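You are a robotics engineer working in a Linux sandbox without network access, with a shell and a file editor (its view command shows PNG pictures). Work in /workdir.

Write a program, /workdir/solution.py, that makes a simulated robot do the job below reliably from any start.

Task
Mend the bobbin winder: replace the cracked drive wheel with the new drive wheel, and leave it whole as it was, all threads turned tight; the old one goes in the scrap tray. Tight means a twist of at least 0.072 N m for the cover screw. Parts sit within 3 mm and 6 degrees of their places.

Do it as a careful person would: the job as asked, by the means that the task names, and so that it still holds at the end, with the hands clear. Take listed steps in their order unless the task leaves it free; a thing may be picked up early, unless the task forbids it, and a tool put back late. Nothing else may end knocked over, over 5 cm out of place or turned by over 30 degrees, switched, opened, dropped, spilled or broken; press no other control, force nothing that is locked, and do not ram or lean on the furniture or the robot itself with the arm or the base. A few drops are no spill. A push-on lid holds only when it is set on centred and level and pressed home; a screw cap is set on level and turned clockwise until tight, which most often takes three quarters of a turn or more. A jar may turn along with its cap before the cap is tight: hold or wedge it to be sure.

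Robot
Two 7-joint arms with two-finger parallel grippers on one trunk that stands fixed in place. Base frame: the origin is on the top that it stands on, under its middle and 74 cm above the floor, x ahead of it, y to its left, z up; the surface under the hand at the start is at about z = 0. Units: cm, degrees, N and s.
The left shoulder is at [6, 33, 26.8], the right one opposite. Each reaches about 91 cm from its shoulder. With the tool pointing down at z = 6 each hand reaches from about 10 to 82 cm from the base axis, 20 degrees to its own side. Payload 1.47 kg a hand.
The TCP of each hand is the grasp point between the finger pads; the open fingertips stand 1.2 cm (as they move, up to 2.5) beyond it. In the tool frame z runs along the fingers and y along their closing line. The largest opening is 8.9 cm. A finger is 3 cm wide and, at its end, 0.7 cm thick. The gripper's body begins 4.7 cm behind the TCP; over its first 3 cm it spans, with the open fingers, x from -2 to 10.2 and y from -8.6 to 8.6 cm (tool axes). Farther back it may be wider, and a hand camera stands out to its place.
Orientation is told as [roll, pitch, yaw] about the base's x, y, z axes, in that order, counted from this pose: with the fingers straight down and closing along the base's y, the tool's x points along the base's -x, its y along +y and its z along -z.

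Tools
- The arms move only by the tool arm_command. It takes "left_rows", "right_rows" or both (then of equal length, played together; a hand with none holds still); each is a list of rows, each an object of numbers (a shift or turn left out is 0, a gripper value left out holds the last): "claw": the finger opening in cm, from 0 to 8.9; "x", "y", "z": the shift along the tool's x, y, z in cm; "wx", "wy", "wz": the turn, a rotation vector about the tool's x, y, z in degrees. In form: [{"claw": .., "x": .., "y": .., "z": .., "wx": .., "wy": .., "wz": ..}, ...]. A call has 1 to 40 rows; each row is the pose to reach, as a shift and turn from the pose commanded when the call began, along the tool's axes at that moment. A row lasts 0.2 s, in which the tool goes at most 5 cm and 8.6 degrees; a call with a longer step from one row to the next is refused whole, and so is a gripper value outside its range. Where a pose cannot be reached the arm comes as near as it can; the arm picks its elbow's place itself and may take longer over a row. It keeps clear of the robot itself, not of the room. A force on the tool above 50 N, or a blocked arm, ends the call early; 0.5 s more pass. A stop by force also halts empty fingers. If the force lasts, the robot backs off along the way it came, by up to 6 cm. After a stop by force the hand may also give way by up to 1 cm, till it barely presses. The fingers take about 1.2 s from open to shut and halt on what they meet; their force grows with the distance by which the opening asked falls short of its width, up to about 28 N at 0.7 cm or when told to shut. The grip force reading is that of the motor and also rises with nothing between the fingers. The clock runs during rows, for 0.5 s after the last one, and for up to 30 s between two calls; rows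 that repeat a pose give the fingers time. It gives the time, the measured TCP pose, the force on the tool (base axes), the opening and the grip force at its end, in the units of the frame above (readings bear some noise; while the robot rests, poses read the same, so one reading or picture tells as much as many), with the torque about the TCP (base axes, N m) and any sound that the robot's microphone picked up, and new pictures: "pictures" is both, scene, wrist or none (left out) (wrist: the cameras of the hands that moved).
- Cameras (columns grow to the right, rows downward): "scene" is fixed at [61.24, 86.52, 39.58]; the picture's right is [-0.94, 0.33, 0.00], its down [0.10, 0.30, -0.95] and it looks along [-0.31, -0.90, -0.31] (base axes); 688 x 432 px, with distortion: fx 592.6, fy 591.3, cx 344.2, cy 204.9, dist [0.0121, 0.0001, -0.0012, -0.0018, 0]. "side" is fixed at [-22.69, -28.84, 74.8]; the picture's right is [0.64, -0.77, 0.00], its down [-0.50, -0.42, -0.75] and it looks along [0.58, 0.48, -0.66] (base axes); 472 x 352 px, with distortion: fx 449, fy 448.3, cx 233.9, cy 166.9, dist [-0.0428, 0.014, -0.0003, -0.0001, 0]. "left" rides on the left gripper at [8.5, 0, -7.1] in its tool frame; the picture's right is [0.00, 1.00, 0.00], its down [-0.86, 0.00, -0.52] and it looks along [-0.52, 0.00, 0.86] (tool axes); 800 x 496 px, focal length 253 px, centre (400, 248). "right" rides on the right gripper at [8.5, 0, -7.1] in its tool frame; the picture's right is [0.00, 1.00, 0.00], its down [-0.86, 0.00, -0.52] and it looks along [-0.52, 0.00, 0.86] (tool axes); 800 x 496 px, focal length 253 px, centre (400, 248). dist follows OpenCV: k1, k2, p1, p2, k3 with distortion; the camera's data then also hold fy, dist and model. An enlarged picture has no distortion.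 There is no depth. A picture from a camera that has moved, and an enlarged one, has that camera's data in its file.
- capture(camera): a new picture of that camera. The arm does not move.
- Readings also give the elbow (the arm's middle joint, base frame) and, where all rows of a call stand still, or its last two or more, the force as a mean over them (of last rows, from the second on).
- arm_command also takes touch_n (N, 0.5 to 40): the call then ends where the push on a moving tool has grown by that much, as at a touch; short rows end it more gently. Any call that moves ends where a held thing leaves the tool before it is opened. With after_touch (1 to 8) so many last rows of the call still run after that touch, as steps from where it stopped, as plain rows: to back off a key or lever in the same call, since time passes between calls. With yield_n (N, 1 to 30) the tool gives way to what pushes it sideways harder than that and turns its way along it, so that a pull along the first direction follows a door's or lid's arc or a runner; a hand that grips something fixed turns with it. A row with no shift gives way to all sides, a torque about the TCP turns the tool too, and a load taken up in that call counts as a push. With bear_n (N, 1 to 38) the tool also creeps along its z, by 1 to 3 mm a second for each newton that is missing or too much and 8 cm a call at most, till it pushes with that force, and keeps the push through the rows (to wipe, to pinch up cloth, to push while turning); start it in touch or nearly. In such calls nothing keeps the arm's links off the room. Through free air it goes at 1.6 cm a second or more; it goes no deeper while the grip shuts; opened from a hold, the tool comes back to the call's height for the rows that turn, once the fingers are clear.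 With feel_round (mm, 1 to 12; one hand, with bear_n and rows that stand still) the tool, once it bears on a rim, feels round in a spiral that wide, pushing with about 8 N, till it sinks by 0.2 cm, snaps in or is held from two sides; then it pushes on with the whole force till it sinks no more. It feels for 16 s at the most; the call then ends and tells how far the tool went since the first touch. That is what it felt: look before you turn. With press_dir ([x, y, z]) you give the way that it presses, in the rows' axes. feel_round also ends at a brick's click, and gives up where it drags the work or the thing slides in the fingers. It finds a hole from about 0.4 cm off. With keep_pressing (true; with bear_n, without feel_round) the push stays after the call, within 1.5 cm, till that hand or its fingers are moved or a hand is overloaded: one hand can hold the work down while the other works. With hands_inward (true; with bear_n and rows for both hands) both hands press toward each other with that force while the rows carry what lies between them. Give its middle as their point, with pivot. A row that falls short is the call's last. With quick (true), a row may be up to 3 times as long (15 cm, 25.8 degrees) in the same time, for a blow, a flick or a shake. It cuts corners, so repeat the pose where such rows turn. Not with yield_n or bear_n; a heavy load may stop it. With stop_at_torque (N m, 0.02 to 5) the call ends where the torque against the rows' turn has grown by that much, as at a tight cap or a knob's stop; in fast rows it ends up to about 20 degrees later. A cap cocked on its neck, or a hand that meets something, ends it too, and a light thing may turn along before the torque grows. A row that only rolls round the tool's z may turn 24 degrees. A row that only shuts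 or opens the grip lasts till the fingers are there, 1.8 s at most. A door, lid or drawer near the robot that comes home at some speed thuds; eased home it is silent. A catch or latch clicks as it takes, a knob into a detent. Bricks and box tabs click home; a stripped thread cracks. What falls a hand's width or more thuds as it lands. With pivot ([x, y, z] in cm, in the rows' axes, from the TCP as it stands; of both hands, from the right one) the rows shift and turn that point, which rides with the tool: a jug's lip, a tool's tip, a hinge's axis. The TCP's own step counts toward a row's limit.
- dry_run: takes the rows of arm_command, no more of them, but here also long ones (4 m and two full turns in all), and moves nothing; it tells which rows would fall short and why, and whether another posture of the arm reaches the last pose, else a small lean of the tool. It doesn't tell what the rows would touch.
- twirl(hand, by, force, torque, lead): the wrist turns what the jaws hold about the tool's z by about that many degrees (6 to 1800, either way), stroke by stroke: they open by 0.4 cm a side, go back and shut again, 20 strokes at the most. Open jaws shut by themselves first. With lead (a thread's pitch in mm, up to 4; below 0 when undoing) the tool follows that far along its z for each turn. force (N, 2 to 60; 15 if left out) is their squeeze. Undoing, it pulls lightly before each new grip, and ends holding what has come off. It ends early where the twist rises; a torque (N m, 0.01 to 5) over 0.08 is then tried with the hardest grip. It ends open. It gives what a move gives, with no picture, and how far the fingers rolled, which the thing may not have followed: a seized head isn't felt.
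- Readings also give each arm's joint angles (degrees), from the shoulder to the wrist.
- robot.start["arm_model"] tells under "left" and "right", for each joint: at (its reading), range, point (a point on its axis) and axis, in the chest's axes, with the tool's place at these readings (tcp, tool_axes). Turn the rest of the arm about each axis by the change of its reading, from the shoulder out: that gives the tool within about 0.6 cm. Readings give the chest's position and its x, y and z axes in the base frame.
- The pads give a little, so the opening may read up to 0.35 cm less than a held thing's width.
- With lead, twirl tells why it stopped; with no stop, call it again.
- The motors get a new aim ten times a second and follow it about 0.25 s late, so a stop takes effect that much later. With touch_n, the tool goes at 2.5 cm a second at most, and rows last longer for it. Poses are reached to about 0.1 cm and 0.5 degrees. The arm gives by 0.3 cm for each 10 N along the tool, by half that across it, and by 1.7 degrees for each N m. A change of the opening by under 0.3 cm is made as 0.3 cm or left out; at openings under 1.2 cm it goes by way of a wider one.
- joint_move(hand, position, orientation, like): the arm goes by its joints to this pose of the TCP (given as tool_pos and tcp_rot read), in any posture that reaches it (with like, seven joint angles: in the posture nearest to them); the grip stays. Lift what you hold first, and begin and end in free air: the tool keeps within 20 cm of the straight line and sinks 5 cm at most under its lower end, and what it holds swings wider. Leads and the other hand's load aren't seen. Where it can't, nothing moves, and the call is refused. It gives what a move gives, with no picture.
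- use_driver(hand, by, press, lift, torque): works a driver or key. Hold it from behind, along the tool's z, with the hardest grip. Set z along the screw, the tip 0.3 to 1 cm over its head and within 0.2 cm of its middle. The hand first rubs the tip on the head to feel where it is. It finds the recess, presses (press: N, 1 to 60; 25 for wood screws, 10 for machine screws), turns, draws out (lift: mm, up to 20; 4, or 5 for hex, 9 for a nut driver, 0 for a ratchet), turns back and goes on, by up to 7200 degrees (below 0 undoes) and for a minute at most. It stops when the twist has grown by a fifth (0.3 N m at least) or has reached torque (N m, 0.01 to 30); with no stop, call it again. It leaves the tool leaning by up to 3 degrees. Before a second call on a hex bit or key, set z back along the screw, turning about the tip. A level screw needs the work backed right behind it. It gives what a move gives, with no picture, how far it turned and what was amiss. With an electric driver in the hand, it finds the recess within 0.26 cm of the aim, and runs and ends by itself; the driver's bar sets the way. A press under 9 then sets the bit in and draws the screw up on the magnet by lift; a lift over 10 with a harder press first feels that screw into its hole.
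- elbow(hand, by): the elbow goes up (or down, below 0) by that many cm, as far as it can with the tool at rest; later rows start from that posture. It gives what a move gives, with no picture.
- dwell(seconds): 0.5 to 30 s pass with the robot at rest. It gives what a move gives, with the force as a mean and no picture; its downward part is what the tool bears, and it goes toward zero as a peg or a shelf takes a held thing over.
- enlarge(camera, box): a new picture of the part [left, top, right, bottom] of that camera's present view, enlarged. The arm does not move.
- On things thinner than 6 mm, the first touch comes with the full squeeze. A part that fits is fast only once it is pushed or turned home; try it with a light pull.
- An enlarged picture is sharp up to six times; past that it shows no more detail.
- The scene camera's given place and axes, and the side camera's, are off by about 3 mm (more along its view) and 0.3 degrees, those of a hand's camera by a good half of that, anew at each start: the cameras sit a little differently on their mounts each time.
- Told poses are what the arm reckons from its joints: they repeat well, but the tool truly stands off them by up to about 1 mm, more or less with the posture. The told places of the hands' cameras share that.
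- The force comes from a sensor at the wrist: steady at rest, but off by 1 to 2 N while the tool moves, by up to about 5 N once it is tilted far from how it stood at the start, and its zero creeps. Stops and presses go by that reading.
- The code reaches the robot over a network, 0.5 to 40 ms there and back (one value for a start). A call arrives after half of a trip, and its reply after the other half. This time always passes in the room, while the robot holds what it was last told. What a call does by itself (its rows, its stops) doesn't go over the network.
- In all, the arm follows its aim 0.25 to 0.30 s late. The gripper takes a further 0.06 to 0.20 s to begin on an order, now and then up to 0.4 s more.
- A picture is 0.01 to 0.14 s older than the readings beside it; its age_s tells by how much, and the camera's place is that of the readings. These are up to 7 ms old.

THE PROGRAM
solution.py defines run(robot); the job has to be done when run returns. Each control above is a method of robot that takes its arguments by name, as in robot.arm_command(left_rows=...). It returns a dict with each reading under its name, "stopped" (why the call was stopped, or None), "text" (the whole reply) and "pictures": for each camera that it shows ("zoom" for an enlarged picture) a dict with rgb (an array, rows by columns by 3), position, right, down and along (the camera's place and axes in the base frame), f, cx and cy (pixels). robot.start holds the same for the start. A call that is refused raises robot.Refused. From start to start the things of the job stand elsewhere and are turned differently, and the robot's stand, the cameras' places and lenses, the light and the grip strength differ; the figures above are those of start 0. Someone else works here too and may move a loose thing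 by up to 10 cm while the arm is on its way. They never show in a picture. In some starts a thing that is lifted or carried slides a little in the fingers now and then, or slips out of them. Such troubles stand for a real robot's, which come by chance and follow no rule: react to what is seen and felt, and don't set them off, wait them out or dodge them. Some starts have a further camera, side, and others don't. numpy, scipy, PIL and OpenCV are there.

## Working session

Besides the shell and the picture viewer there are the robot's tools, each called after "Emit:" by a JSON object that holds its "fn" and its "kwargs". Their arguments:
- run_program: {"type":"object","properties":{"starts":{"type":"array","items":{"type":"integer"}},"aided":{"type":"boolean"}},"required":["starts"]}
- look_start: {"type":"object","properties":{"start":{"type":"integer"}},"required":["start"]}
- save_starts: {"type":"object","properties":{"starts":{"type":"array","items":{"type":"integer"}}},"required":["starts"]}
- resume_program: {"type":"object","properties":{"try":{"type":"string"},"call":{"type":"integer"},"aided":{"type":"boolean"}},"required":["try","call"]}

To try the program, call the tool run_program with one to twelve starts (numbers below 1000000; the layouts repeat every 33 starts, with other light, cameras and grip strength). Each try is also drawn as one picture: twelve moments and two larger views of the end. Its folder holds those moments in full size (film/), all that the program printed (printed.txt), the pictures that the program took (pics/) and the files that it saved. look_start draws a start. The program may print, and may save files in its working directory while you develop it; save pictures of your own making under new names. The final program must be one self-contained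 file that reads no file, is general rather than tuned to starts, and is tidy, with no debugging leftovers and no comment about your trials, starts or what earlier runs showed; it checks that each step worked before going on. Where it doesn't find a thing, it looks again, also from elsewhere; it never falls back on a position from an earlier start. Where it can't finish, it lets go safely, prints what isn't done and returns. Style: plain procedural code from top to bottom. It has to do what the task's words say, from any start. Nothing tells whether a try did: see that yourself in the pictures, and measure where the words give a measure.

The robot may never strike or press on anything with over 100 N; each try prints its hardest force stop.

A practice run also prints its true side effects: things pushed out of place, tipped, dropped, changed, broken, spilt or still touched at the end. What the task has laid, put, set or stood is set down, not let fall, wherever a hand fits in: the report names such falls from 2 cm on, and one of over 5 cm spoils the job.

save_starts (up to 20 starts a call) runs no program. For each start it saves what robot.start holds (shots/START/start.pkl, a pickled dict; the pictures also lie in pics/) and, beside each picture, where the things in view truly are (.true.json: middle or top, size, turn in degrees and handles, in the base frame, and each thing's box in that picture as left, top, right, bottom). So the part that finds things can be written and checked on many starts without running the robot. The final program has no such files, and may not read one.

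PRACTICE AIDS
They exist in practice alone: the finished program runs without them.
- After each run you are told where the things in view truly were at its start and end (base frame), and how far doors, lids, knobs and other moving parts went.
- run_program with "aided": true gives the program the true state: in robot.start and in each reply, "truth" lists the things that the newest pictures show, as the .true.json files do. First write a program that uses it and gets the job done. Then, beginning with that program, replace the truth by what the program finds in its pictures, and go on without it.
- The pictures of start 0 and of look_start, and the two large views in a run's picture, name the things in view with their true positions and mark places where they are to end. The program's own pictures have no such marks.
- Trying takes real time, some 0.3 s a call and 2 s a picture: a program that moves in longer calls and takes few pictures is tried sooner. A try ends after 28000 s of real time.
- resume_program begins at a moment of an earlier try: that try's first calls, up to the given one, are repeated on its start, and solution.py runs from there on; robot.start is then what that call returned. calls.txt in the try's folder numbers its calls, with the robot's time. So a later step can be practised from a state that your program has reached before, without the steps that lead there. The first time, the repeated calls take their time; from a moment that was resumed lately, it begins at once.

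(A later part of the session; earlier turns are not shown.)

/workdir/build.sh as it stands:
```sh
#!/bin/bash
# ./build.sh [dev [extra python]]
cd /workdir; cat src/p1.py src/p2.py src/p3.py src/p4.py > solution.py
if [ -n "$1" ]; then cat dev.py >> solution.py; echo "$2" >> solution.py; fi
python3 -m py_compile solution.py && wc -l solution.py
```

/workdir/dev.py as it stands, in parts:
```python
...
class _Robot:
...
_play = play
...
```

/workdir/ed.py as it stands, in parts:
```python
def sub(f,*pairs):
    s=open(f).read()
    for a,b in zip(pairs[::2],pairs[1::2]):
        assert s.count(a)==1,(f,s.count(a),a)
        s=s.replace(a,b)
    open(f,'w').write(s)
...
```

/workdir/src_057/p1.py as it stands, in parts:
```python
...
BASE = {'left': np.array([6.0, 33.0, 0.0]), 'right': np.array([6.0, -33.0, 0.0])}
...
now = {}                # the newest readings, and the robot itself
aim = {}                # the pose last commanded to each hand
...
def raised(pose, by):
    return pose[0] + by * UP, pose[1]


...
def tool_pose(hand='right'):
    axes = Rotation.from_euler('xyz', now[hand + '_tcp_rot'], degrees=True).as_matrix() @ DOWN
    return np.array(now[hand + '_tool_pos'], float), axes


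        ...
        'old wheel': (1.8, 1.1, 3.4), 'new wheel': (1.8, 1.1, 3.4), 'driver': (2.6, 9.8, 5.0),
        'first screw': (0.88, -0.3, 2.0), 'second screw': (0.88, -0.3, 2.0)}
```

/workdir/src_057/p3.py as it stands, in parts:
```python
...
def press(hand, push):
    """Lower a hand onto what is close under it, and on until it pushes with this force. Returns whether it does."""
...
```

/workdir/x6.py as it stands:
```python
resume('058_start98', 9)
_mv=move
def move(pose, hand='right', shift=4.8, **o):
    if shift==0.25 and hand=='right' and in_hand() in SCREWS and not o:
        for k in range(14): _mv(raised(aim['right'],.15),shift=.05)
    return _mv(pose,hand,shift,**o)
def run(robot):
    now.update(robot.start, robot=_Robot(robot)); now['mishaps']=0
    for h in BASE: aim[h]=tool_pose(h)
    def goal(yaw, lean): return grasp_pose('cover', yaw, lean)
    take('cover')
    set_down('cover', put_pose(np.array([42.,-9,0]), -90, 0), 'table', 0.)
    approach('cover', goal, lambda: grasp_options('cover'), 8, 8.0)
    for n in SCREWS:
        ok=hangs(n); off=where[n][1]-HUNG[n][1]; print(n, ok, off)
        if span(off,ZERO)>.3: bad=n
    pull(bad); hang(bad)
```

```bash
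cd /workdir && cat src/p3.py; cat ed.py; cat rs.sh lg.sh fs.sh tr.sh; cat x7.py; ls runs | tail -30
```

```text
# ---------------------------------------------------------------- room for the hands

def hand_points(opening):
    """Points all over the fingers, and points all over the rest of a hand, in the tool frame."""
    def fill(*boxes):
        lines = [[np.linspace(a, b, int((b - a) / 1.5) + 2) for a, b in box] for box in boxes]
        return np.vstack([np.stack(np.meshgrid(*axes), -1).reshape(-1, 3) for axes in lines])
    y = opening / 2
    tips = fill([(-1.5, 1.5), (-y - 0.9, y + 0.9), (-1, fingertip(opening))], [(-2, 2), (-y - 3.5, y + 3.5), (-4.7, -2)])
    palm_and_camera = fill([(-2.5, 2.5), (-7, 7), (-7.7, -4.7)], [(2, 11.4), (-2.6, 2.6), (-10.2, -5.8)])
    wrist = [spin(angle) @ [5.5, 0, z] for angle in range(0, 360, 20) for z in (-8, -11, -14, -17, -21, -25)]
    return tips, np.vstack([palm_and_camera, wrist])


def room(points, but=()):
    """How far each point is from the things on the table, the named ones left out."""
    least = np.full(points.shape[:-1], 99.0)
    for name in where:
        if name in BULK and name not in (*but, *lost, *family('hand')):
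            at, axes = pose_of(name)
            local = (points - at) @ axes
            for middle, half, height in BULK[name]:
                over = np.maximum(local[..., 2] - height, -local[..., 2] - 1)
                if name == 'leaflet':
                    over = np.maximum(over, 0.5 * local[..., 2] - 0.866 * local[..., 1])
                least = np.minimum(least, np.maximum(box_distance(local, middle, half), over))
    return least


def carried(points, poses):
    return np.array([at + points @ axes.T for at, axes in poses])


def has_room(pose, opening, working_on):
    """Whether a hand fits at this pose; its fingers may come close to what they work on."""
    if span(pose[0] - 31 * pose[1][:, 2], BASE['right']) < 16:     # the wrist
        return False
    tips, body = (carried(points, [pose]) for points in hand_points(opening))
    near = [name for name in family(working_on) if name != 'body']
    return room(tips + 0.3 * UP, near).min() > 0.3 and min(room(body).min(), body[..., 2].min()) > 0.8


def free_spots(radius):
    """Empty places on the table for a thing of this radius, the handiest first."""
    spindle = pose_of('winder')[0]
    places = grid(spindle, 44, 1.0)
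    green = plan(views, 'table', places)
    for name in where:
        if where[name][0] == 'table' and name in GRIP:
            green[np.linalg.norm(places - pose_of(name)[0], axis=-1) < 4] = 1
    margin = np.minimum(cv2.distanceTransform(np.uint8(green > 0.4), cv2.DIST_L2, 5), room(places)) - radius
    out = np.linalg.norm(places - BASE['right'], axis=-1)
    cost = (np.linalg.norm(places - spindle, axis=-1) + 3 * np.maximum(7 - margin, 0)
            + 3 * np.maximum(np.abs(out - 40) - 13, 0) + 3 * np.maximum(24 - np.linalg.norm(places, axis=-1), 0)
            + 3 * np.maximum(30 - np.linalg.norm(places - BASE['left'], axis=-1), 0))
    spots = []
    for k in np.argsort(cost, axis=None):
        spot = places.reshape(-1, 3)[k]
        if margin.flat[k] > 2.5 and all(span(spot, other) > 6 for other in spots):
            spots.append(spot)
            if len(spots) == 8:
                break
    return spots


# ---------------------------------------------------------------- moving the hands

def call(control, **arguments):
    try:
        now.update(getattr(now['robot'], control)(**arguments))
    except now['robot'].Refused as reason:
        raise Mishap(f'the robot refuses: {reason}') from None


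def force(hand='right'):
    return np.array(now[hand + '_ft_force'], float)


def steps(start, poses, shift=4.8, swing=8.4):
    """The poses, with more between them so that no step is too long."""
    out = []
    for at, axes in poses:
        line, w = at - start[0], rotvec(start[1].T @ axes)
        n = int(np.ceil(max(1, np.linalg.norm(line) / shift, np.linalg.norm(w) / swing)))
        out += [(start[0] + line * k / n, start[1] @ turn(w * k / n)) for k in range(1, n + 1)]
        start = at, axes
    return out


def as_rows(hand, poses, claw=None):
    rows, w = [], ZERO
    for pose in poses:
        shift, axes = compose(inverse(aim[hand]), pose)
        short = rotvec(axes)
        w = min(short, short - 360 * unit(short + 1e-12), key=lambda v: np.linalg.norm(v - w))
        rows.append(dict(zip(('x', 'y', 'z', 'wx', 'wy', 'wz'), np.round(np.r_[shift, w], 4).tolist())))
        if claw is not None:
            rows[-1]['claw'] = float(claw)
    return rows


def reachable(*legs):
    """Whether the arms can follow these legs one after another; each is a hand and its poses."""
    stages = [dict(aim)]
    for hand, poses in legs:
        stages += [{**stages[-1], hand: pose} for pose in poses]
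    rows = {hand + '_rows': as_rows(hand, [stage[hand] for stage in stages[1:]]) for hand, _ in legs}
    try:
        return 'every row is in reach' in now['robot'].dry_run(**rows)['text']
    except now['robot'].Refused:
        return False


def play(hand, poses, claw=None, **options):
    """Move a hand through the poses. Returns why it was stopped, if it was."""
    for k in range(0, len(poses), 40):
        part = poses[k:k + 40]
        call('arm_command', **{hand + '_rows': as_rows(hand, part, claw)}, **options)
        stopped = now['stopped']
        if not stopped and 'bear_n' not in options and np.linalg.norm(tool_pose(hand)[0] - part[-1][0]) > 1.6:
            stopped = 'the arm fell short'
        follow_aim(hand, part, stopped, 'bear_n' in options)
        name = in_hand()
        if name and hand == 'right' and (now['right_width'] < 0.6 * now['held width'] or SLIPPED in str(stopped)):
            lose(name)
            raise Mishap(f'the {name} slipped out of the fingers')
        if stopped:
            return stopped
    return None


def follow_aim(hand, poses, stopped, pressed):
    """Keep track of the commanded pose, from which the next rows will count."""
    at, axes = tool_pose(hand)
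    if stopped:
        line = steps(aim[hand], poses, 0.05, 0.5)
        poses = [min(line, key=lambda p: np.linalg.norm(p[0] - at) + 4 * np.linalg.norm(p[1] - axes))]
    off, twist = at - poses[-1][0], rotvec(poses[-1][1].T @ axes)
    if pressed:
        share = 1.0
    elif np.linalg.norm(force(hand)) > 2.5 and not stopped:
        share = 0.0
    elif np.linalg.norm(off) > 0.25 or np.linalg.norm(twist) > 1.2:
        share = 1.0
    else:
        share = 0.0 if stopped else 0.25
    aim[hand] = poses[-1][0] + share * off, poses[-1][1] @ turn(share * twist)


def move(pose, hand='right', shift=4.8, **options):
    """Move a hand along a straight line. Where the right arm falls short, it goes on with a lower elbow."""
    for _ in range(4):
        stopped = play(hand, steps(aim[hand], [pose], shift), **options)
        if stopped or hand == 'left' or aim[hand][0][2] < pose[0][2] + 0.3 or now['right_elbow'][2] < 38:
            break
        call('elbow', hand=hand, by=-4)
    return stopped


def set_claw(opening, hand='right'):
    play(hand, [aim[hand]], opening)


def press(hand, push):
    """Lower a hand onto what is close under it, and on until it pushes with this force. Returns whether it does."""
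    wanted = force(hand)[2] + push
    move(raised(aim[hand], -2.1), hand, 0.25, touch_n=4)
    for _ in range(10):
        missing = wanted - force(hand)[2]
        if missing < 1.5 or move(raised(aim[hand], -min(0.4, 0.025 * missing)), hand, 0.08):
            break
    return wanted - force(hand)[2] < 5


def roll_at(hand, at, yaw):
    """The wrist's roll: 0 when the camera faces away from the arm's base."""
    return wrap(yaw - heading(at - BASE[hand]) - 180)


def present_roll(hand):
    joint = now[hand + '_joint angles'][6] * (1 if hand == 'left' else -1)
    return joint + wrap(roll_at(hand, aim[hand][0], yaw_of(aim[hand][1])) - joint)


def arcs(hand, goal):
    """Ways to the goal round the arm's base, seen from above: the direct one, then one that keeps closer in."""
    def polar(at, axes):
        return np.r_[heading(at - BASE[hand]), span(at, BASE[hand]), roll_at(hand, at, yaw_of(axes)),
                     rotvec(spin(-yaw_of(axes)) @ axes @ DOWN)]
    first, last = polar(*aim[hand]), polar(*goal)
    first[2] = present_roll(hand)
    is_far = abs(last[2] - first[2]) > 30 or span(aim[hand][0], goal[0]) > 12
    for most in (99, 28) if is_far else (99,):
        between = [np.r_[min(knot[0], 68), np.clip(knot[1], 24, most), knot[2:]]    # wide of the trunk and the base
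                   for knot in (first, last) if is_far and (knot[0] > 72 or not 22 < knot[1] < most)]
        arc = [first]
        for a, b in zip([first] + between, between + [last]):
            d = b - a
            n = max(1, np.hypot(np.radians(d[0]) * max(a[1], b[1]), d[1]) / 5.5,
                    np.hypot(d[0] + d[2], np.linalg.norm(d[3:])) / 20)
            arc += list(np.linspace(a, b, int(np.ceil(n)) + 1)[1:])
        yield [(BASE[hand] + spin(v[0])[:, 0] * v[1], spin(v[0] + v[2] + 180) @ turn(v[3:]) @ DOWN) for v in arc]


def route(hand, goal, then=()):
    """A way to the goal that is just high enough to clear everything.

    Gives None where the arm could not follow that way, and then these further poses.
    """
    def lifted(lowest):
        return [raised(pose, z) for pose, z in zip(arc, np.linspace(*np.maximum(ends, lowest), len(arc)))]

    def is_clear(way):
        swept = carried(points, steps(way[0], way, 2.5, 20))
        return swept[..., 2].min() > 0.8 and room(swept).min() > min(2.0 if len(way) > 2 else 0.8, from_wall - 0.3)
    points = np.vstack(hand_points(now[hand + '_width']))
    if hand == 'right' and in_hand():
        at, axes = tool_pose()
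        points = np.vstack([points, (outlines([in_hand()], at)[0][::3] - at) @ axes, where[in_hand()][1]])
    ends, from_wall = (aim[hand][0][2], goal[0][2]), room(carried(points, [raised(aim[hand], 60)])).min()
    heights = np.arange(min(ends), max(*ends, 44) + 1)
    for arc in arcs(hand, goal):
        if is_clear(lifted(heights[-1])):
            lowest = next(z for z in heights if is_clear(lifted(z)))
            way = lifted(lowest)
            way = [way[0]] * 2 * bool(lowest > ends[0]) + way[1:] + [way[-1], goal] * bool(lowest > ends[1])
            return way if reachable((hand, way + list(then))) else None
    return None


def travel(goals, hand='right', claw=None):
    """Take a hand through free air to the first of these poses that it can reach."""
    for goal in goals:
        way = route(hand, goal)
        if way:
            stopped = play(hand, steps(aim[hand], way, 6, 21), claw, quick=True)
            if stopped:
                raise Mishap(f'the {hand} hand was stopped on its way: {stopped}')
            if now[hand + '_elbow'][2] < 46 and goal[0][2] > 7:
                call('elbow', hand=hand, by=30)
            return goal
    raise Mishap(f'the {hand} hand cannot get there')


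def make_reachable(pose):
    """Lower the right elbow until the hand can go straight on to this pose."""
    for _ in range(6):
        if reachable(('right', [pose])):
            return
        if now['right_elbow'][2] > 38:
            call('elbow', hand='right', by=-4)
    raise Mishap('the right arm cannot reach down there')


def stances(at, leans=(0,), yaws=range(0, 360, 20), most=165):
    """Pairs of yaw and lean for the right hand at a place, the easiest first."""
    def effort(stance):
        roll = roll_at('right', at, stance[0])
        if in_hand() and abs(slant()) > 30:     # a hand that has to lie level points best across the arm
            return abs(abs(roll) - 90)
        return abs(roll) + 0.6 * abs(roll - present_roll('right')) + 25 * abs(stance[1])
    return sorted(((yaw, lean) for yaw in yaws for lean in leans if abs(roll_at('right', at, yaw)) < most), key=effort)


def pick(options, complaint):
    """The first of the options; after each mishap in this step, the next one, as far as they go."""
    first = list(itertools.islice(options, now['mishaps'] + 1))
    if not first:
        raise Cramped(complaint)
    return first[-1]


def choose(options, goal, opening, working_on, rise):
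    """An option whose goal has room for the right hand and can be reached from above. For a lying thing, the first."""
    poses = ((option, goal(*option)) for option in options)
    good = (option for option, pose in poses
            if has_room(pose, opening, working_on) and route('right', drawn_back(pose, rise), [pose]))
    return pick(itertools.islice(good, 1 if is_lying(working_on) else None), f'the hand cannot get at the {working_on}')


def sub(f,*pairs):
    s=open(f).read()
    for a,b in zip(pairs[::2],pairs[1::2]):
        assert s.count(a)==1,(f,s.count(a),a)
        s=s.replace(a,b)
    open(f,'w').write(s)
def func(f,name,new):
    import re
    s=open(f).read(); i=s.index('\ndef '+name+'(')+1
    m=re.search(r'\n\n\n(?=\S)|\n\n\n\Z',s[i:]); j=i+m.start() if m else len(s)
    open(f,'w').write(s[:i]+new.strip('\n')+s[j:] if new else s[:i]+s[j+3:])
#!/bin/bash
# rescue view: rs.sh RUN t0 t1 [w]
./fs.sh $1 $2 $3 400 | grep -E " > |RECOG|MISHAP|DROP|unreach|STEP" | sed -E 's/ #[0-9]+//; s/<run_path>.//; s/unreachable \[\(r [0-9]+\)\]/U/; s/\(right hand\)//; s/ cpu.*//; s/([0-9]\.[0-9])[0-9]/\1/g' | awk '/ U /{u++; if(u<=1)print substr($0,1,90); next}/RECOG.*False/{f++; next}{s=""; if(u>1)s=" ("u" U)"; if(f)s=s" ("f" no)"; u=0; f=0; print s $0}' | cut -c1-${4:-150}
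#!/bin/bash
# lg.sh run_start from_time to_time [width]
awk -v a=$2 -v b=$3 '$1+0>=a && $1+0<=b' runs/$1/log.txt | grep -v ' OFF ' | sed -e "s/{'quick': True}/Q/; s/array//g; s/'//g; s/  */ /g; s/, / /g; s/\[ /[/g; s/first screw/s1/g; s/second screw/s2/g; s/(right hand): //" | cut -c1-${4:-190}
#!/bin/bash
# compact view: fs.sh run t0 t1 [width]
./lg.sh $1 $2 $3 400 | grep -v " fit " | sed -E 's/\[?stops so far.*//; s/^ *([0-9]+)\.[0-9]/\1/; s/touch_n: /t/; s/stopped in row/row/; s/ T / T/; s/ w / w/; s/ el / e/; s/ J7 / J/; s/\(held \((.*)\)\)/h\1/' | cut -c1-${4:-170}
#!/bin/bash
grep TRIAL $(ls -d runs/* | tail -1)/log.txt | sed 's/.*TRIAL //; s/"//g; s/, / /g; s/before.*after//; s/0\././g' | cut -c1-200 | tail -${1:-6}
resume('058_start99', 9)
import os, json
rng=np.random.default_rng(int.from_bytes(os.urandom(4),'big'))
def quick_ways():
    slacks = {'winder': (0.2, 0.2, 0.1, 0.5, 0.5, 1), 'body': FIXED, 'cover': (0.1, 0.05, 0.03, 0.3, 0.7, 0.5)}
    share, changes = best_fit(close_up(['cover']), slacks, 0.4 * np.array(NUDGES), 0.85)
    at, axes = pose_of('winder', changes)
    posts = [at + axes @ [x, 0, POST_TOP] for x in SCREWS.values()]
    out=[]
    for name in SCREWS:
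        head, axes = pose_of(name, changes)
        out.append(min((post - head + SCREW_LENGTH * axes[:, 2] for post in posts), key=np.linalg.norm))
    adopt({'winder': changes['winder'] * (1, 1, 0, 0, 0, 1)})
    return np.array(out)
def screws_true():
    t=_truth(['cover']); c=[x for x in t if x[0]=='eel cover'][0]; s=[x for x in t if x[0]=='ver screw']
    loc=[(np.array(x[1])-c[1])@spin(c[2]) for x in s]
    return [x[3] for x in s], [round(float(np.hypot(abs(l[0])-4.4,l[1])),2) for l in loc], c[3]
def lower_cover(goal):
    move(raised(goal, 1.15), shift=0.2)
    res=[]
    for trial in range(NT):
        var=VARS[int(rng.integers(len(VARS)))]
        at, axes = pose_of('winder'); yaw=square_to('winder', heading(pose_of('cover')[1][:,0]))
        lean=turn([var.get('tilt',0)*rng.choice([-1,1]),0,0])
        move(compose((at_height(at,6.75)+2*UP-spin(yaw)@lean@(2*UP), spin(yaw)@lean), inverse(where['cover'][1:])))
        want=spin(rng.uniform(0,360))[:,0]*0.05
        for count in range(4):
            ways=quick_ways(); way=ways.mean(0)+want
            line = pose_of('first screw')[0] - pose_of('second screw')[0]
            swing = wrap(heading(line + ways[0] - ways[1]) - heading(line))
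            if span(way,ZERO)<.06 and abs(swing)<.6 and way[2]>-.35: break
            over = aim['right'][0] + way + 0.18 * UP, spin(swing * (abs(swing) > 0.3)) @ aim['right'][1]
            play('right', [raised(aim['right'], 0.4)] + [raised(over, z) for z in (0.5, 0.5, 0.3, 0.15, 0)])
        else: ways=quick_ways()
        before=screws_true()
        if len(before[1])<2 or max(before[1])>.38 or max(before[0])>9: print('END', before); break
        z0=tool_pose()[0][2]+ways[:,2].mean(); F0=force(); fm=0; p0=tool_pose()[0]
        for k in range(30):
            depth=z0-tool_pose()[0][2]
            if depth>var['from']: break
            move(raised(aim['right'], -max(.06,var['from']-depth)), shift=.04)
        if var['how']=='row': move(raised(aim['right'], depth-var['to']), shift=var['shift'])
        fm=np.hypot(*(force()-F0)[:2])
        w2=quick_ways(); after=screws_true()
        r=dict(var=VARS.index(var),ways=np.round(ways[:,:2].mean(0),2).tolist(),drift=np.round((tool_pose()[0]-p0)[:2],2).tolist(),d0=round(depth,2),depth=np.round(w2[:,2],2).tolist(),f=round(float(fm),1),fz=round(float(force()[2]-F0[2]),1),before=before,after=after)
        L('TRIAL',json.dumps(r))
        res.append('%s:%s'%(VARS.index(var),'G' if len(after[0])<2 or max(after[0])>2 or max(after[1])>.38 else 'e' if max(w2[:,2])>.38 else '.'))
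        move(raised(aim['right'], 1.2), shift=.2)
        check_hold()
    print(''.join(res).replace(':',''))
    raise SystemExit
NT=40
VARS=[{'from':.08,'how':'row','to':.65,'shift':1}]
055_start82
055_start84
055_start86
055_start87
056_start29
056_start5
056_start87
057_start38
057_start54
057_start62
057_start87
058_start88
058_start89
058_start90
058_start91
058_start92
058_start93
058_start94
058_start95
058_start96
058_start97
058_start98
058_start99
059_start98
060_start98
061_start98
062_start98
063_start99
064_start99
065_start98
```

```bash
cd /workdir && python3 - <<'E'
from ed import *
sub('src/p1.py',"'first screw': (0.88, -0.3, 2.0), 'second screw': (0.88, -0.3, 2.0)}","'first screw': (0.88, -0.5, 2.0), 'second screw': (0.88, -0.5, 2.0)}")
E
./build.sh dev "$(cat x6.py)"; ./fs.sh 065_start98 0 9999 170 | tail -32
```

```text
1928 solution.py
444 #4 measured cover True [37.52 -40.34 0.01] -180.0 [3.36 3.21] [(eel cover [37.6 -40.4 1.5] 180.0 0) (ver screw [42.0 -40.3 2.5] -90.0 0) (ver screw [33.6 -40.3 2.4] -
446 #8 r 1 Q [37.47 -40.34 8.14] [-0.1 0.0 -179.6] F [-0.4 0.3 -0.1] T0.01 w8.05 e56 J-13 
447 #10 r 1 [37.59 -40.33 5.63] [-0.1 -0.1 179.9] F [-0.5 -0.2 -0.6] T0.01 w8.05 e56 J-12 
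448 #11 r 5 {t5} [37.52 -40.36 3.09] [-0.1 0.0 179.9] F [-0.6 -0.1 0.0] T0.01 w8.05 e56 J-13 
450 #12 r 1 [37.52 -40.36 3.1] [-0.1 0.0 179.9] F [-0.5 -0.2 0.2] T0.01 w5.8 e56 J-13 
452 #13 r 5 {t12} [37.52 -40.37 5.37] [-0.1 0.0 179.9] F [-0.3 -0.1 -1.0] T0.0 w5.8 e57 J-13 h[37.52 -40.35 2.28] 
455 #15 r 13 Q [41.91 -8.89 5.25] [0.1 0.0 -89.9] F [-0.2 0.1 -0.7] T0.01 w5.8 e55 J-52 h[41.9  -8.89 2.16] 
457 #17 r 11 {t3} [41.97 -8.96 4.24] [0.1 -0.1 -90.0] F [0.0 -0.1 -0.9] T0.01 w5.8 e54 J-52 h[41.96 -8.96 1.15] row 6 TOUCH 
458 #18 r 1 [41.97 -8.96 4.24] [0.1 -0.1 -90.0] F [-0.2 -0.2 -0.3] T0.01 w8.05 e54 J-52 
459 #19 r 2 [41.96 -8.99 10.65] [0.2 0.0 -90.0] F [-0.4 -0.2 -0.2] T0.01 w8.05 e56 J-55 
460 #23 r 1 Q [41.99 -8.96 11.08] [0.1 0.0 -90.0] F [-0.2 0.1 -0.3] T0.01 w8.05 e56 J-55 
460 #24 measured cover True [41.99 -8.94 0.01] -90.2 [3.15 3.31] [(eel cover [42.0 -8.9 1.5] -90.0 0) (ver screw [42.1 -4.6 2.5] 0.0 0) (ver screw [42.0 -12.9 2.4] -24.0 
464 #28 r 11 Q [37.1 -51.35 28.02] [0.0 12.1 149.4] F [-0.2 -0.2 -0.8] T0.02 w8.05 e54 J4 
467 #33 r 1 Q [37.02 -51.33 28.01] [0.0 12.1 149.4] F [-0.5 0.1 -0.6] T0.01 w2.0 e54 J4 
470 #35 l 11 Q [36.98 -1.1 10.68] [0.2 -45.2 -60.2] F [-1.5 0.9 -0.5] T0.09 w0.0 e56 J28 
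471 #36 l 2 [40.81 -8.07 7.03] [0.1 -45.0 -60.3] F [-1.8 0.7 -0.1] T0.1 w0.0 e52 J5 
473 #37 l 9 {t4} [40.89 -8.03 5.63] [0.1 -45.1 -60.2] F [-1.8 1.0 0.1] T0.09 w0.0 e52 J4 row 9 (left hand): TOUCH 
475 #38 l 6 [40.88 -8.07 5.6] [0.2 -45.4 -60.4] F [-3.2 2.1 7.0] T0.09 w0.0 e52 J4 
477 #39 l 6 [40.87 -8.07 5.58] [0.4 -45.6 -60.5] F [-3.1 3.5 12.4] T0.1 w0.0 e52 J4 
479 #40 l 6 [40.92 -8.14 5.56] [0.6 -45.8 -60.7] F [-4.6 5.7 19.8] T0.09 w0.0 e52 J3 
480 #41 l 4 [40.96 -8.22 5.54] [0.6 -46.0 -60.8] F [-6.5 6.6 24.9] T0.1 w0.0 e52 J3 
481 #42 l 2 [40.97 -8.24 5.54] [0.7 -46.1 -60.8] F [-6.0 7.1 26.4] T0.1 w0.0 e52 J3 
482 #43 l 2 [40.98 -8.25 5.54] [0.8 -46.2 -60.8] F [-6.7 7.8 28.4] T0.12 w0.0 e52 J3 
483 #44 l 1 [40.99 -8.26 5.54] [0.8 -46.2 -60.8] F [-6.6 7.9 28.3] T0.1 w0.0 e52 J3 
486 #47 r 8 Q [41.96 -12.92 15.46] [0.1 0.0 109.8] F [0.1 0.0 -0.2] T0.01 w2.0 e56 J95 
486 #48 measured cover True [42.14 -9.26 0.01] -90.3 [3.17 3.3] [(eel cover [42.2 -9.2 1.4] -90.0 0) (ver screw [42.3 -4.9 2.5] 0.0 0) (ver screw [42.1 -13.2 2.5] -24.0 1
488 #50 r 2 Q [42.05 -13.13 8.68] [0.1 0.0 109.8] F [-0.1 -0.1 -0.1] T0.02 w2.0 e56 J102 
488 #52 r 1 [42.02 -13.11 6.25] [0.0 0.1 109.8] F [-0.1 0.0 -0.3] T0.02 w2.0 e55 J105 
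490 #53 r 2 {t5} [42.02 -13.11 5.42] [0.0 0.1 109.8] F [-0.1 -0.1 0.0] T0.02 w2.0 e55 J106 row 2 TOUCH 
491 #54 r 1 [42.21 -13.09 5.64] [0.0 0.1 109.9] F [-0.3 0.0 0.7] T0.02 w0.0 e55 J106 row 1 the held thing left the tool; the commanded pose is now the measured one 
492 #55 l 1 [40.94 -8.29 7.59] [0.7 -46.4 -60.8] F [-1.4 0.7 -0.1] T0.08 w0.0 e52 J6 
494 #56 l 2 [36.92 -1.2 10.72] [-0.1 -45.4 -60.2] F [-2.0 1.0 -0.4] T0.13 w0.0 e56 J29 
```

Emit:
{"fn": "resume_program", "kwargs": {"try": "058_start98", "call": 429, "aided": true}}

```text
start 98: the program crashed; ended at 494 s after 55 calls; force stops 0; side effects: bw screw1 is still touched; picture: runs/066_start98/film.png
truly, at the start (base frame, cm): bobbin winder middle [23.7, -20.1, 5.5], turned -96.0 degrees; new drive wheel middle [44.8, -17.6, 1.1], turned -48.0 degrees; wheel cover middle [24.0, -17.1, 6.9], turned -96.0 degrees; bobbin middle [24.0, -17.1, 10.0], turned -96.0 degrees; cover screw middle [24.4, -12.8, 8.0], turned -96.0 degrees; cover screw middle [23.5, -21.5, 8.0], turned -96.0 degrees; bobbin collar middle [24.0, -17.1, 9.0], turned -96.0 degrees; scrap top [23.4, 9.6, 0.4], turned -59.0 degrees; leaflet middle [59.4, -7.5, 13.3], turned -55.0 degrees; cross screwdriver middle [52.3, -31.7, 7.8], turned -48.0 degrees; scrap tray middle [23.4, 9.6, 1.1], turned -59.0 degrees
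truly, at the end (base frame, cm): bobbin winder middle [23.4, -20.3, 5.5], turned -95.0 degrees; new drive wheel middle [23.6, -17.4, 6.9], turned 38.0 degrees; wheel cover middle [42.3, -9.5, 1.4], turned -89.0 degrees; bobbin middle [32.0, -2.2, 0.6], turned -96.0 degrees; cover screw middle [42.2, -5.0, 2.5], turned 0.0 degrees; cover screw middle [42.2, -13.4, 2.4], turned -23.0 degrees; bobbin collar middle [36.8, -21.0, 0.5], turned 39.0 degrees; cracked drive wheel middle [23.3, 9.7, 1.5], turned -76.0 degrees; scrap top [23.4, 9.7, 0.4], turned -60.0 degrees; leaflet middle [59.5, -7.5, 13.3], turned -55.0 degrees; scrap tray middle [23.4, 9.7, 1.1], turned -60.0 degrees; cross screwdriver middle [52.3, -31.7, 7.8], turned -48.0 degrees
first screw True [-0.48 -0.06  0.  ]
second screw True [-0.09 -0.12  0.  ]
Traceback (most recent call last):
  File "solution.py", line 1928, in run
    pull(bad); hang(bad)
    ~~~~^^^^^
  File "solution.py", line 1513, in pull
    grip(name, goal(*approach(support, goal, lambda: [stance], opening, 10.0)))
    ~~~~^^^^^^^^^^^^^^^^^^^^^^^^^^^^^^^^^^^^^^^^^^^^^^^^^^^^^^^^^^^^^^^^^^^^^^^
  File "solution.py", line 1882, in grip
    _grip(name, pose); _armed.clear()
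    ~~~~~^^^^^^^^^^^^
  File "solution.py", line 1231, in grip
    raise Mishap(f'the fingers did not close on the {name}')
<run_path>.Mishap: the fingers did not close on the first screw
```

```bash
cd /workdir && ./fs.sh 066_start98 480 9999 220 | tail -12; ./lg.sh 066_start98 484 489 300 | grep -E "fit|measured" | head; ls runs/066_start98 | head -50 | tr '\n' ' '; cat pk.py | head -40
```

```text
480 #41 l 3 [40.96 -8.35 5.57] [0.7 -45.9 -60.1] F [-5.5 5.5 22.9] T0.09 w0.0 e52 J4 
481 #42 l 3 [40.97 -8.36 5.56] [0.7 -46.0 -60.1] F [-6.5 6.9 26.5] T0.08 w0.0 e52 J4 
482 #43 l 1 [40.98 -8.38 5.56] [0.8 -46.1 -60.1] F [-7.1 7.3 28.6] T0.1 w0.0 e52 J4 
485 #46 r 8 Q [41.97 -13.03 15.34] [0.0 0.2 110.5] F [-0.3 -0.2 -0.1] T0.01 w2.0 e56 J95 
485 #47 measured cover True [42.17 -9.34 0.01] -89.8 [3.24 3.3] [(eel cover [42.2 -9.4 1.4] -90.0 0) (ver screw [42.1 -4.9 2.5] 0.0 0) (ver screw [42.2 -13.3 2.5] -23.0 1)]
487 #49 r 2 Q [42.11 -13.29 8.87] [0.0 0.2 110.5] F [-0.1 -0.2 -0.4] T0.02 w2.0 e56 J101 
488 #51 r 1 [42.14 -13.19 6.39] [0.0 0.2 110.5] F [-0.5 0.0 -0.2] T0.02 w2.0 e55 J104 
489 #52 r 3 {t5} [42.09 -13.23 5.43] [0.0 0.2 110.6] F [-0.3 -0.2 0.5] T0.02 w2.0 e55 J106 row 3 TOUCH 
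491 #53 r 1 [42.23 -13.22 5.64] [-0.2 0.0 110.5] F [-0.9 0.2 1.0] T0.02 w0.0 e55 J105 row 1 the held thing left the tool; the commanded pose is now the measured one 
492 #54 l 1 [41.03 -8.38 7.6] [0.8 -46.1 -60.2] F [-1.6 0.5 -0.4] T0.11 w0.0 e53 J7 
493 #55 l 2 [36.81 -1.36 10.76] [-0.1 -45.1 -59.5] F [-1.8 0.9 -0.3] T0.1 w0.0 e56 J28 
 485.6 #47 fit 008_cover [0. 0. 0.] {cover: 0.73 s1: 0.86 s2: 0.0 all: 0.78 count: 166.0} (cover ([0.22 -0.31 0.  -0.  0.  -0.19])) (s1 ([0.01 0.  -0.06]))
 485.6 #47 measured cover True [42.17 -9.34 0.01] -89.8 [3.24 3.3] [(eel cover [42.2 -9.4 1.4] -90.0 0) (ver screw [42.1 -4.9 2.5] 0.0 0) (ver screw [42.2 -13.3 2.5] -23.0 1)]
001_cover.fit0 001_cover.pkl 002_first_screw.fit0 002_first_screw.pkl 003_second_screw.fit0 003_second_screw.pkl 004_cover.fit0 004_cover.pkl 005_cover.fit0 005_cover.pkl 006_first_screw.fit0 006_first_screw.pkl 007_second_screw.fit0 007_second_screw.pkl 008_cover.fit0 008_cover.pkl calls.txt film film.png log.txt pics printed.txt solution.py import sys,pickle,cv2,numpy as np
ims=[]
for f in sys.argv[1:]:
    p=pickle.load(open('/workdir/runs/'+f+'.pkl','rb')); im=cv2.imdecode(p['png'],1)[...,::-1].copy()
    cv2.putText(im,f,(5,20),0,.6,(0,0,255),2); ims.append(im)
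    print(f,[(t['name'][-6:],t['centre'],t['yaw'],t['tilt']) for t in p.get('truth') or [] if t['name'] in('cover screw','wheel cover')])
if len(ims)>1 and len(ims)%2: ims.append(0*ims[0])
out=ims[0] if len(ims)==1 else np.vstack([np.hstack(ims[i:i+2]) for i in range(0,len(ims),2)])
cv2.imwrite('/tmp/v.png',out)
```

```bash
cd /workdir && python3 pk.py 066_start98/006_first_screw 066_start98/007_second_screw 066_start98/008_cover 066_start98/002_first_screw
```

```text
066_start98/006_first_screw [(' cover', [42.0, -9.0, 1.5], -90.0, 0), (' screw', [41.9, -4.5, 2.5], 0.0, 0), (' screw', [41.9, -13.0, 2.4], -23.0, 2)]
066_start98/007_second_screw [(' cover', [42.0, -9.0, 1.5], -90.0, 0), (' screw', [41.9, -4.5, 2.5], 0.0, 0), (' screw', [41.9, -13.0, 2.4], -23.0, 2)]
066_start98/008_cover [(' cover', [42.2, -9.4, 1.4], -90.0, 0), (' screw', [42.1, -4.9, 2.5], 0.0, 0), (' screw', [42.2, -13.3, 2.5], -23.0, 1)]
066_start98/002_first_screw [(' cover', [37.6, -40.4, 1.5], 180.0, 0), (' screw', [42.0, -40.3, 2.5], -90.0, 0), (' screw', [33.6, -40.3, 2.4], -114.0, 2)]
```

View /tmp/v.png

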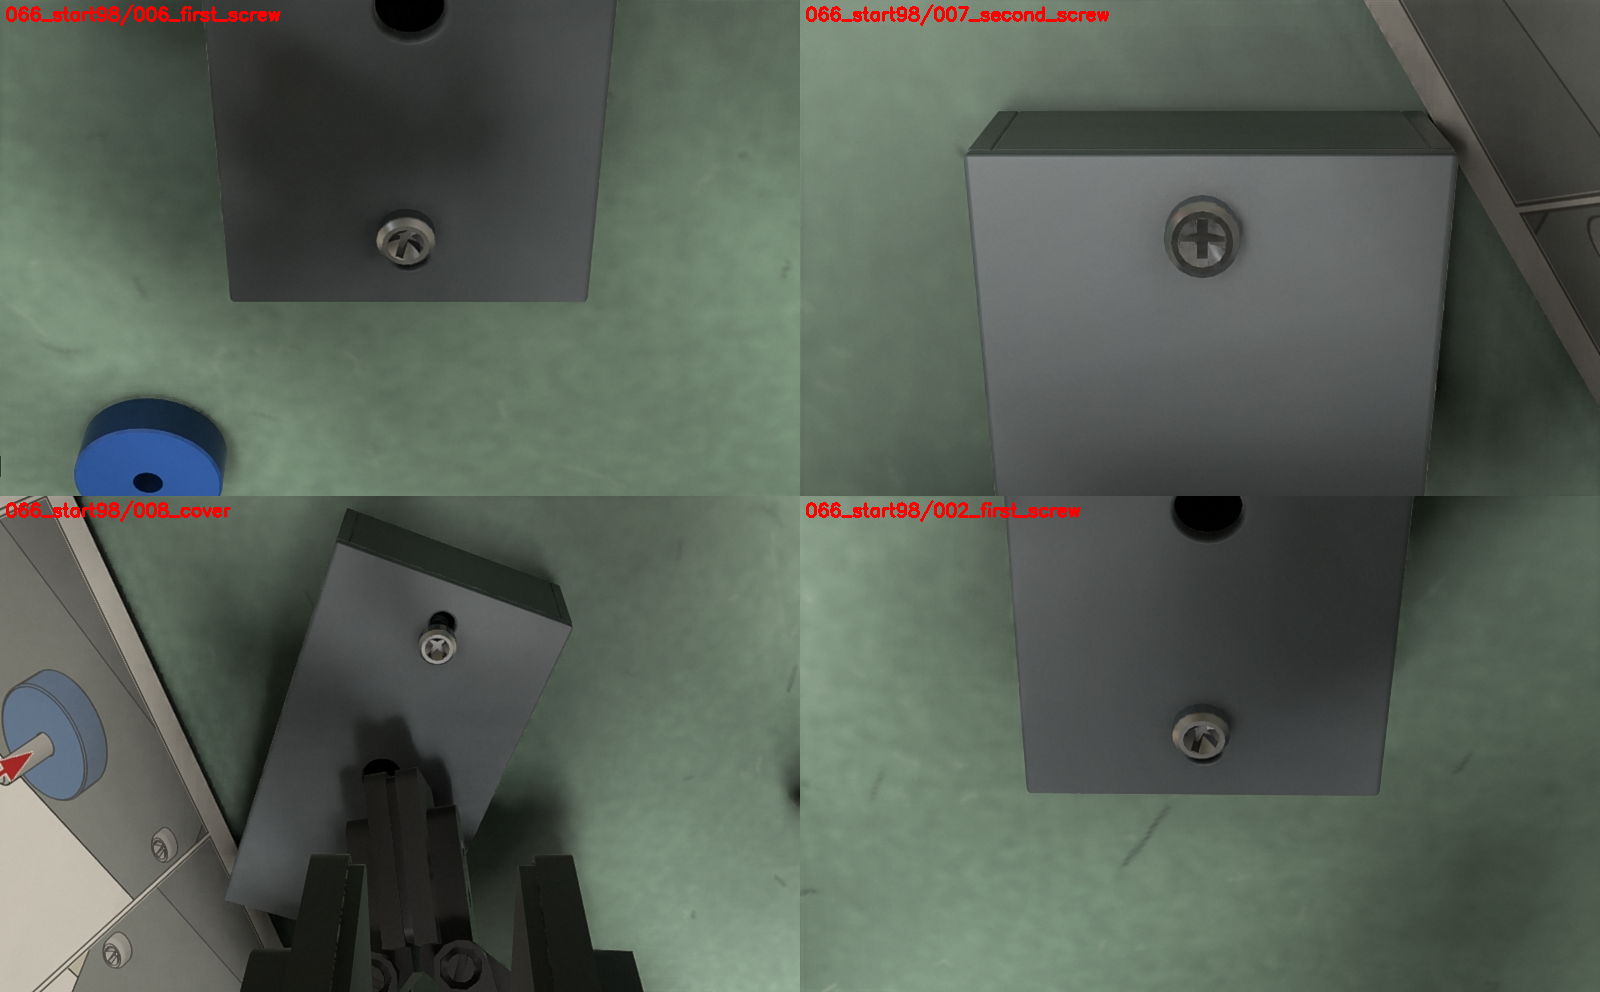

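```bash
cd /workdir && head -3 runs/066_start98/calls.txt | cut -c1-150; tail -8 runs/066_start98/calls.txt | cut -c1-150; ./fs.sh 058_start98 0 9999 200 | grep -n -E "STEP" | head -12
```

```text
1 0.8 s arm_command
2 1.5 s arm_command
3 1.5 s dry_run
477 485.8 s dry_run
478 487.6 s arm_command
479 487.6 s dry_run
480 488.3 s arm_command
481 489.7 s arm_command
482 491.5 s arm_command
483 492.2 s arm_command
484 493.9 s arm_command
1:0 #0 STEP None survey ()
16:12 #11 STEP None calibrate ()
22:21 #23 STEP bobbin park ()
35:40 #42 STEP collar park ()
62:81 #84 STEP None undo (s1,)
102:168 #126 STEP None undo (s2,)
142:254 #168 STEP cover park ()
155:274 #187 STEP old wheel scrap ()
170:292 #209 STEP new wheel seat ()
243:358 #296 STEP cover seat ()
```

```bash
cd /workdir && cat > x8.py <<'E'
def run(robot):
    now.update(robot.start, robot=_Robot(robot)); now['mishaps']=0
    for h in BASE: aim[h]=tool_pose(h)
    def P(t): print(t, now['right_tool_pos'], now['right_ft_force'], now['right_width'], now['right_finger_force'], 'L', now['left_ft_force'], (now['stopped'] or '')[:40])
    home=aim['right']
    for push in (7,14):
        move(home, claw=2.0)
        press('right', push); P('pressed')
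        _play('right',[aim['right']],0); P('closed')
        if now['right_width']>.5:
            for k in range(16):
                move(raised(aim['right'],.15),shift=.05); P(k)
                if now['right_width']<.5: break
            if now['right_width']>.5: break
    robot.enlarge(camera='right', box=[300,250,500,374])
E
./build.sh dev "$(cat x8.py)"
```

```text
1926 solution.py
```

Emit:
{"fn": "resume_program", "kwargs": {"try": "066_start98", "call": 480, "aided": true}}

```text
start 98: the program ran to its end; ended at 506 s after 16 calls; force stops 1, the hardest at 57 N; side effects: bw hood is still touched; bw screw1 is still touched; picture: runs/067_start98/film.png
truly, at the start (base frame, cm): bobbin winder middle [23.7, -20.1, 5.5], turned -96.0 degrees; new drive wheel middle [44.8, -17.6, 1.1], turned -48.0 degrees; wheel cover middle [24.0, -17.1, 6.9], turned -96.0 degrees; bobbin middle [24.0, -17.1, 10.0], turned -96.0 degrees; cover screw middle [24.4, -12.8, 8.0], turned -96.0 degrees; cover screw middle [23.5, -21.5, 8.0], turned -96.0 degrees; bobbin collar middle [24.0, -17.1, 9.0], turned -96.0 degrees; scrap top [23.4, 9.6, 0.4], turned -59.0 degrees; leaflet middle [59.4, -7.5, 13.3], turned -55.0 degrees; cross screwdriver middle [52.3, -31.7, 7.8], turned -48.0 degrees; scrap tray middle [23.4, 9.6, 1.1], turned -59.0 degrees
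truly, at the end (base frame, cm): bobbin winder middle [23.4, -20.3, 5.5], turned -95.0 degrees; new drive wheel middle [23.6, -17.4, 6.9], turned 38.0 degrees; wheel cover middle [42.7, -9.1, 1.5], turned -86.0 degrees; bobbin middle [32.0, -2.2, 0.6], turned -96.0 degrees; cover screw middle [42.3, -4.7, 2.5], turned 4.0 degrees; cover screw middle [42.9, -13.1, 2.4], turned -19.0 degrees; bobbin collar middle [36.8, -21.0, 0.5], turned 39.0 degrees; cracked drive wheel middle [23.3, 9.7, 1.5], turned -76.0 degrees; scrap top [23.4, 9.7, 0.4], turned -60.0 degrees; leaflet middle [59.7, -7.4, 13.3], turned -55.0 degrees; cross screwdriver middle [52.3, -31.7, 7.8], turned -48.0 degrees; scrap tray middle [23.4, 9.7, 1.1], turned -60.0 degrees
pressed [42.23, -13.29, 5.41] [-1.7, -1.6, 7.2] 2.0 0.1 L [-3.0, 1.9, 2.6] 
closed [42.43, -13.21, 5.65] [-1.2, -0.2, 1.5] 0.0 22.8 L [-1.7, 0.8, 0.8] stopped in row 1 (right hand): the held 
pressed [42.27, -13.15, 5.41] [-3.4, -1.6, 14.1] 2.05 0.5 L [-1.6, 0.9, -0.1] 
closed [42.31, -13.12, 5.41] [-3.6, -1.3, 14.3] 0.88 27.8 L [-1.6, 0.8, -0.2] 
0 [42.31, -13.12, 5.42] [-1.7, -0.4, 9.3] 0.88 28.0 L [-1.3, 0.7, -0.1] 
1 [42.46, -12.95, 5.64] [-1.2, 0.2, 2.0] 0.0 22.5 L [-1.6, 1.1, 0.7] stopped in row 3 (right hand): the force
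```

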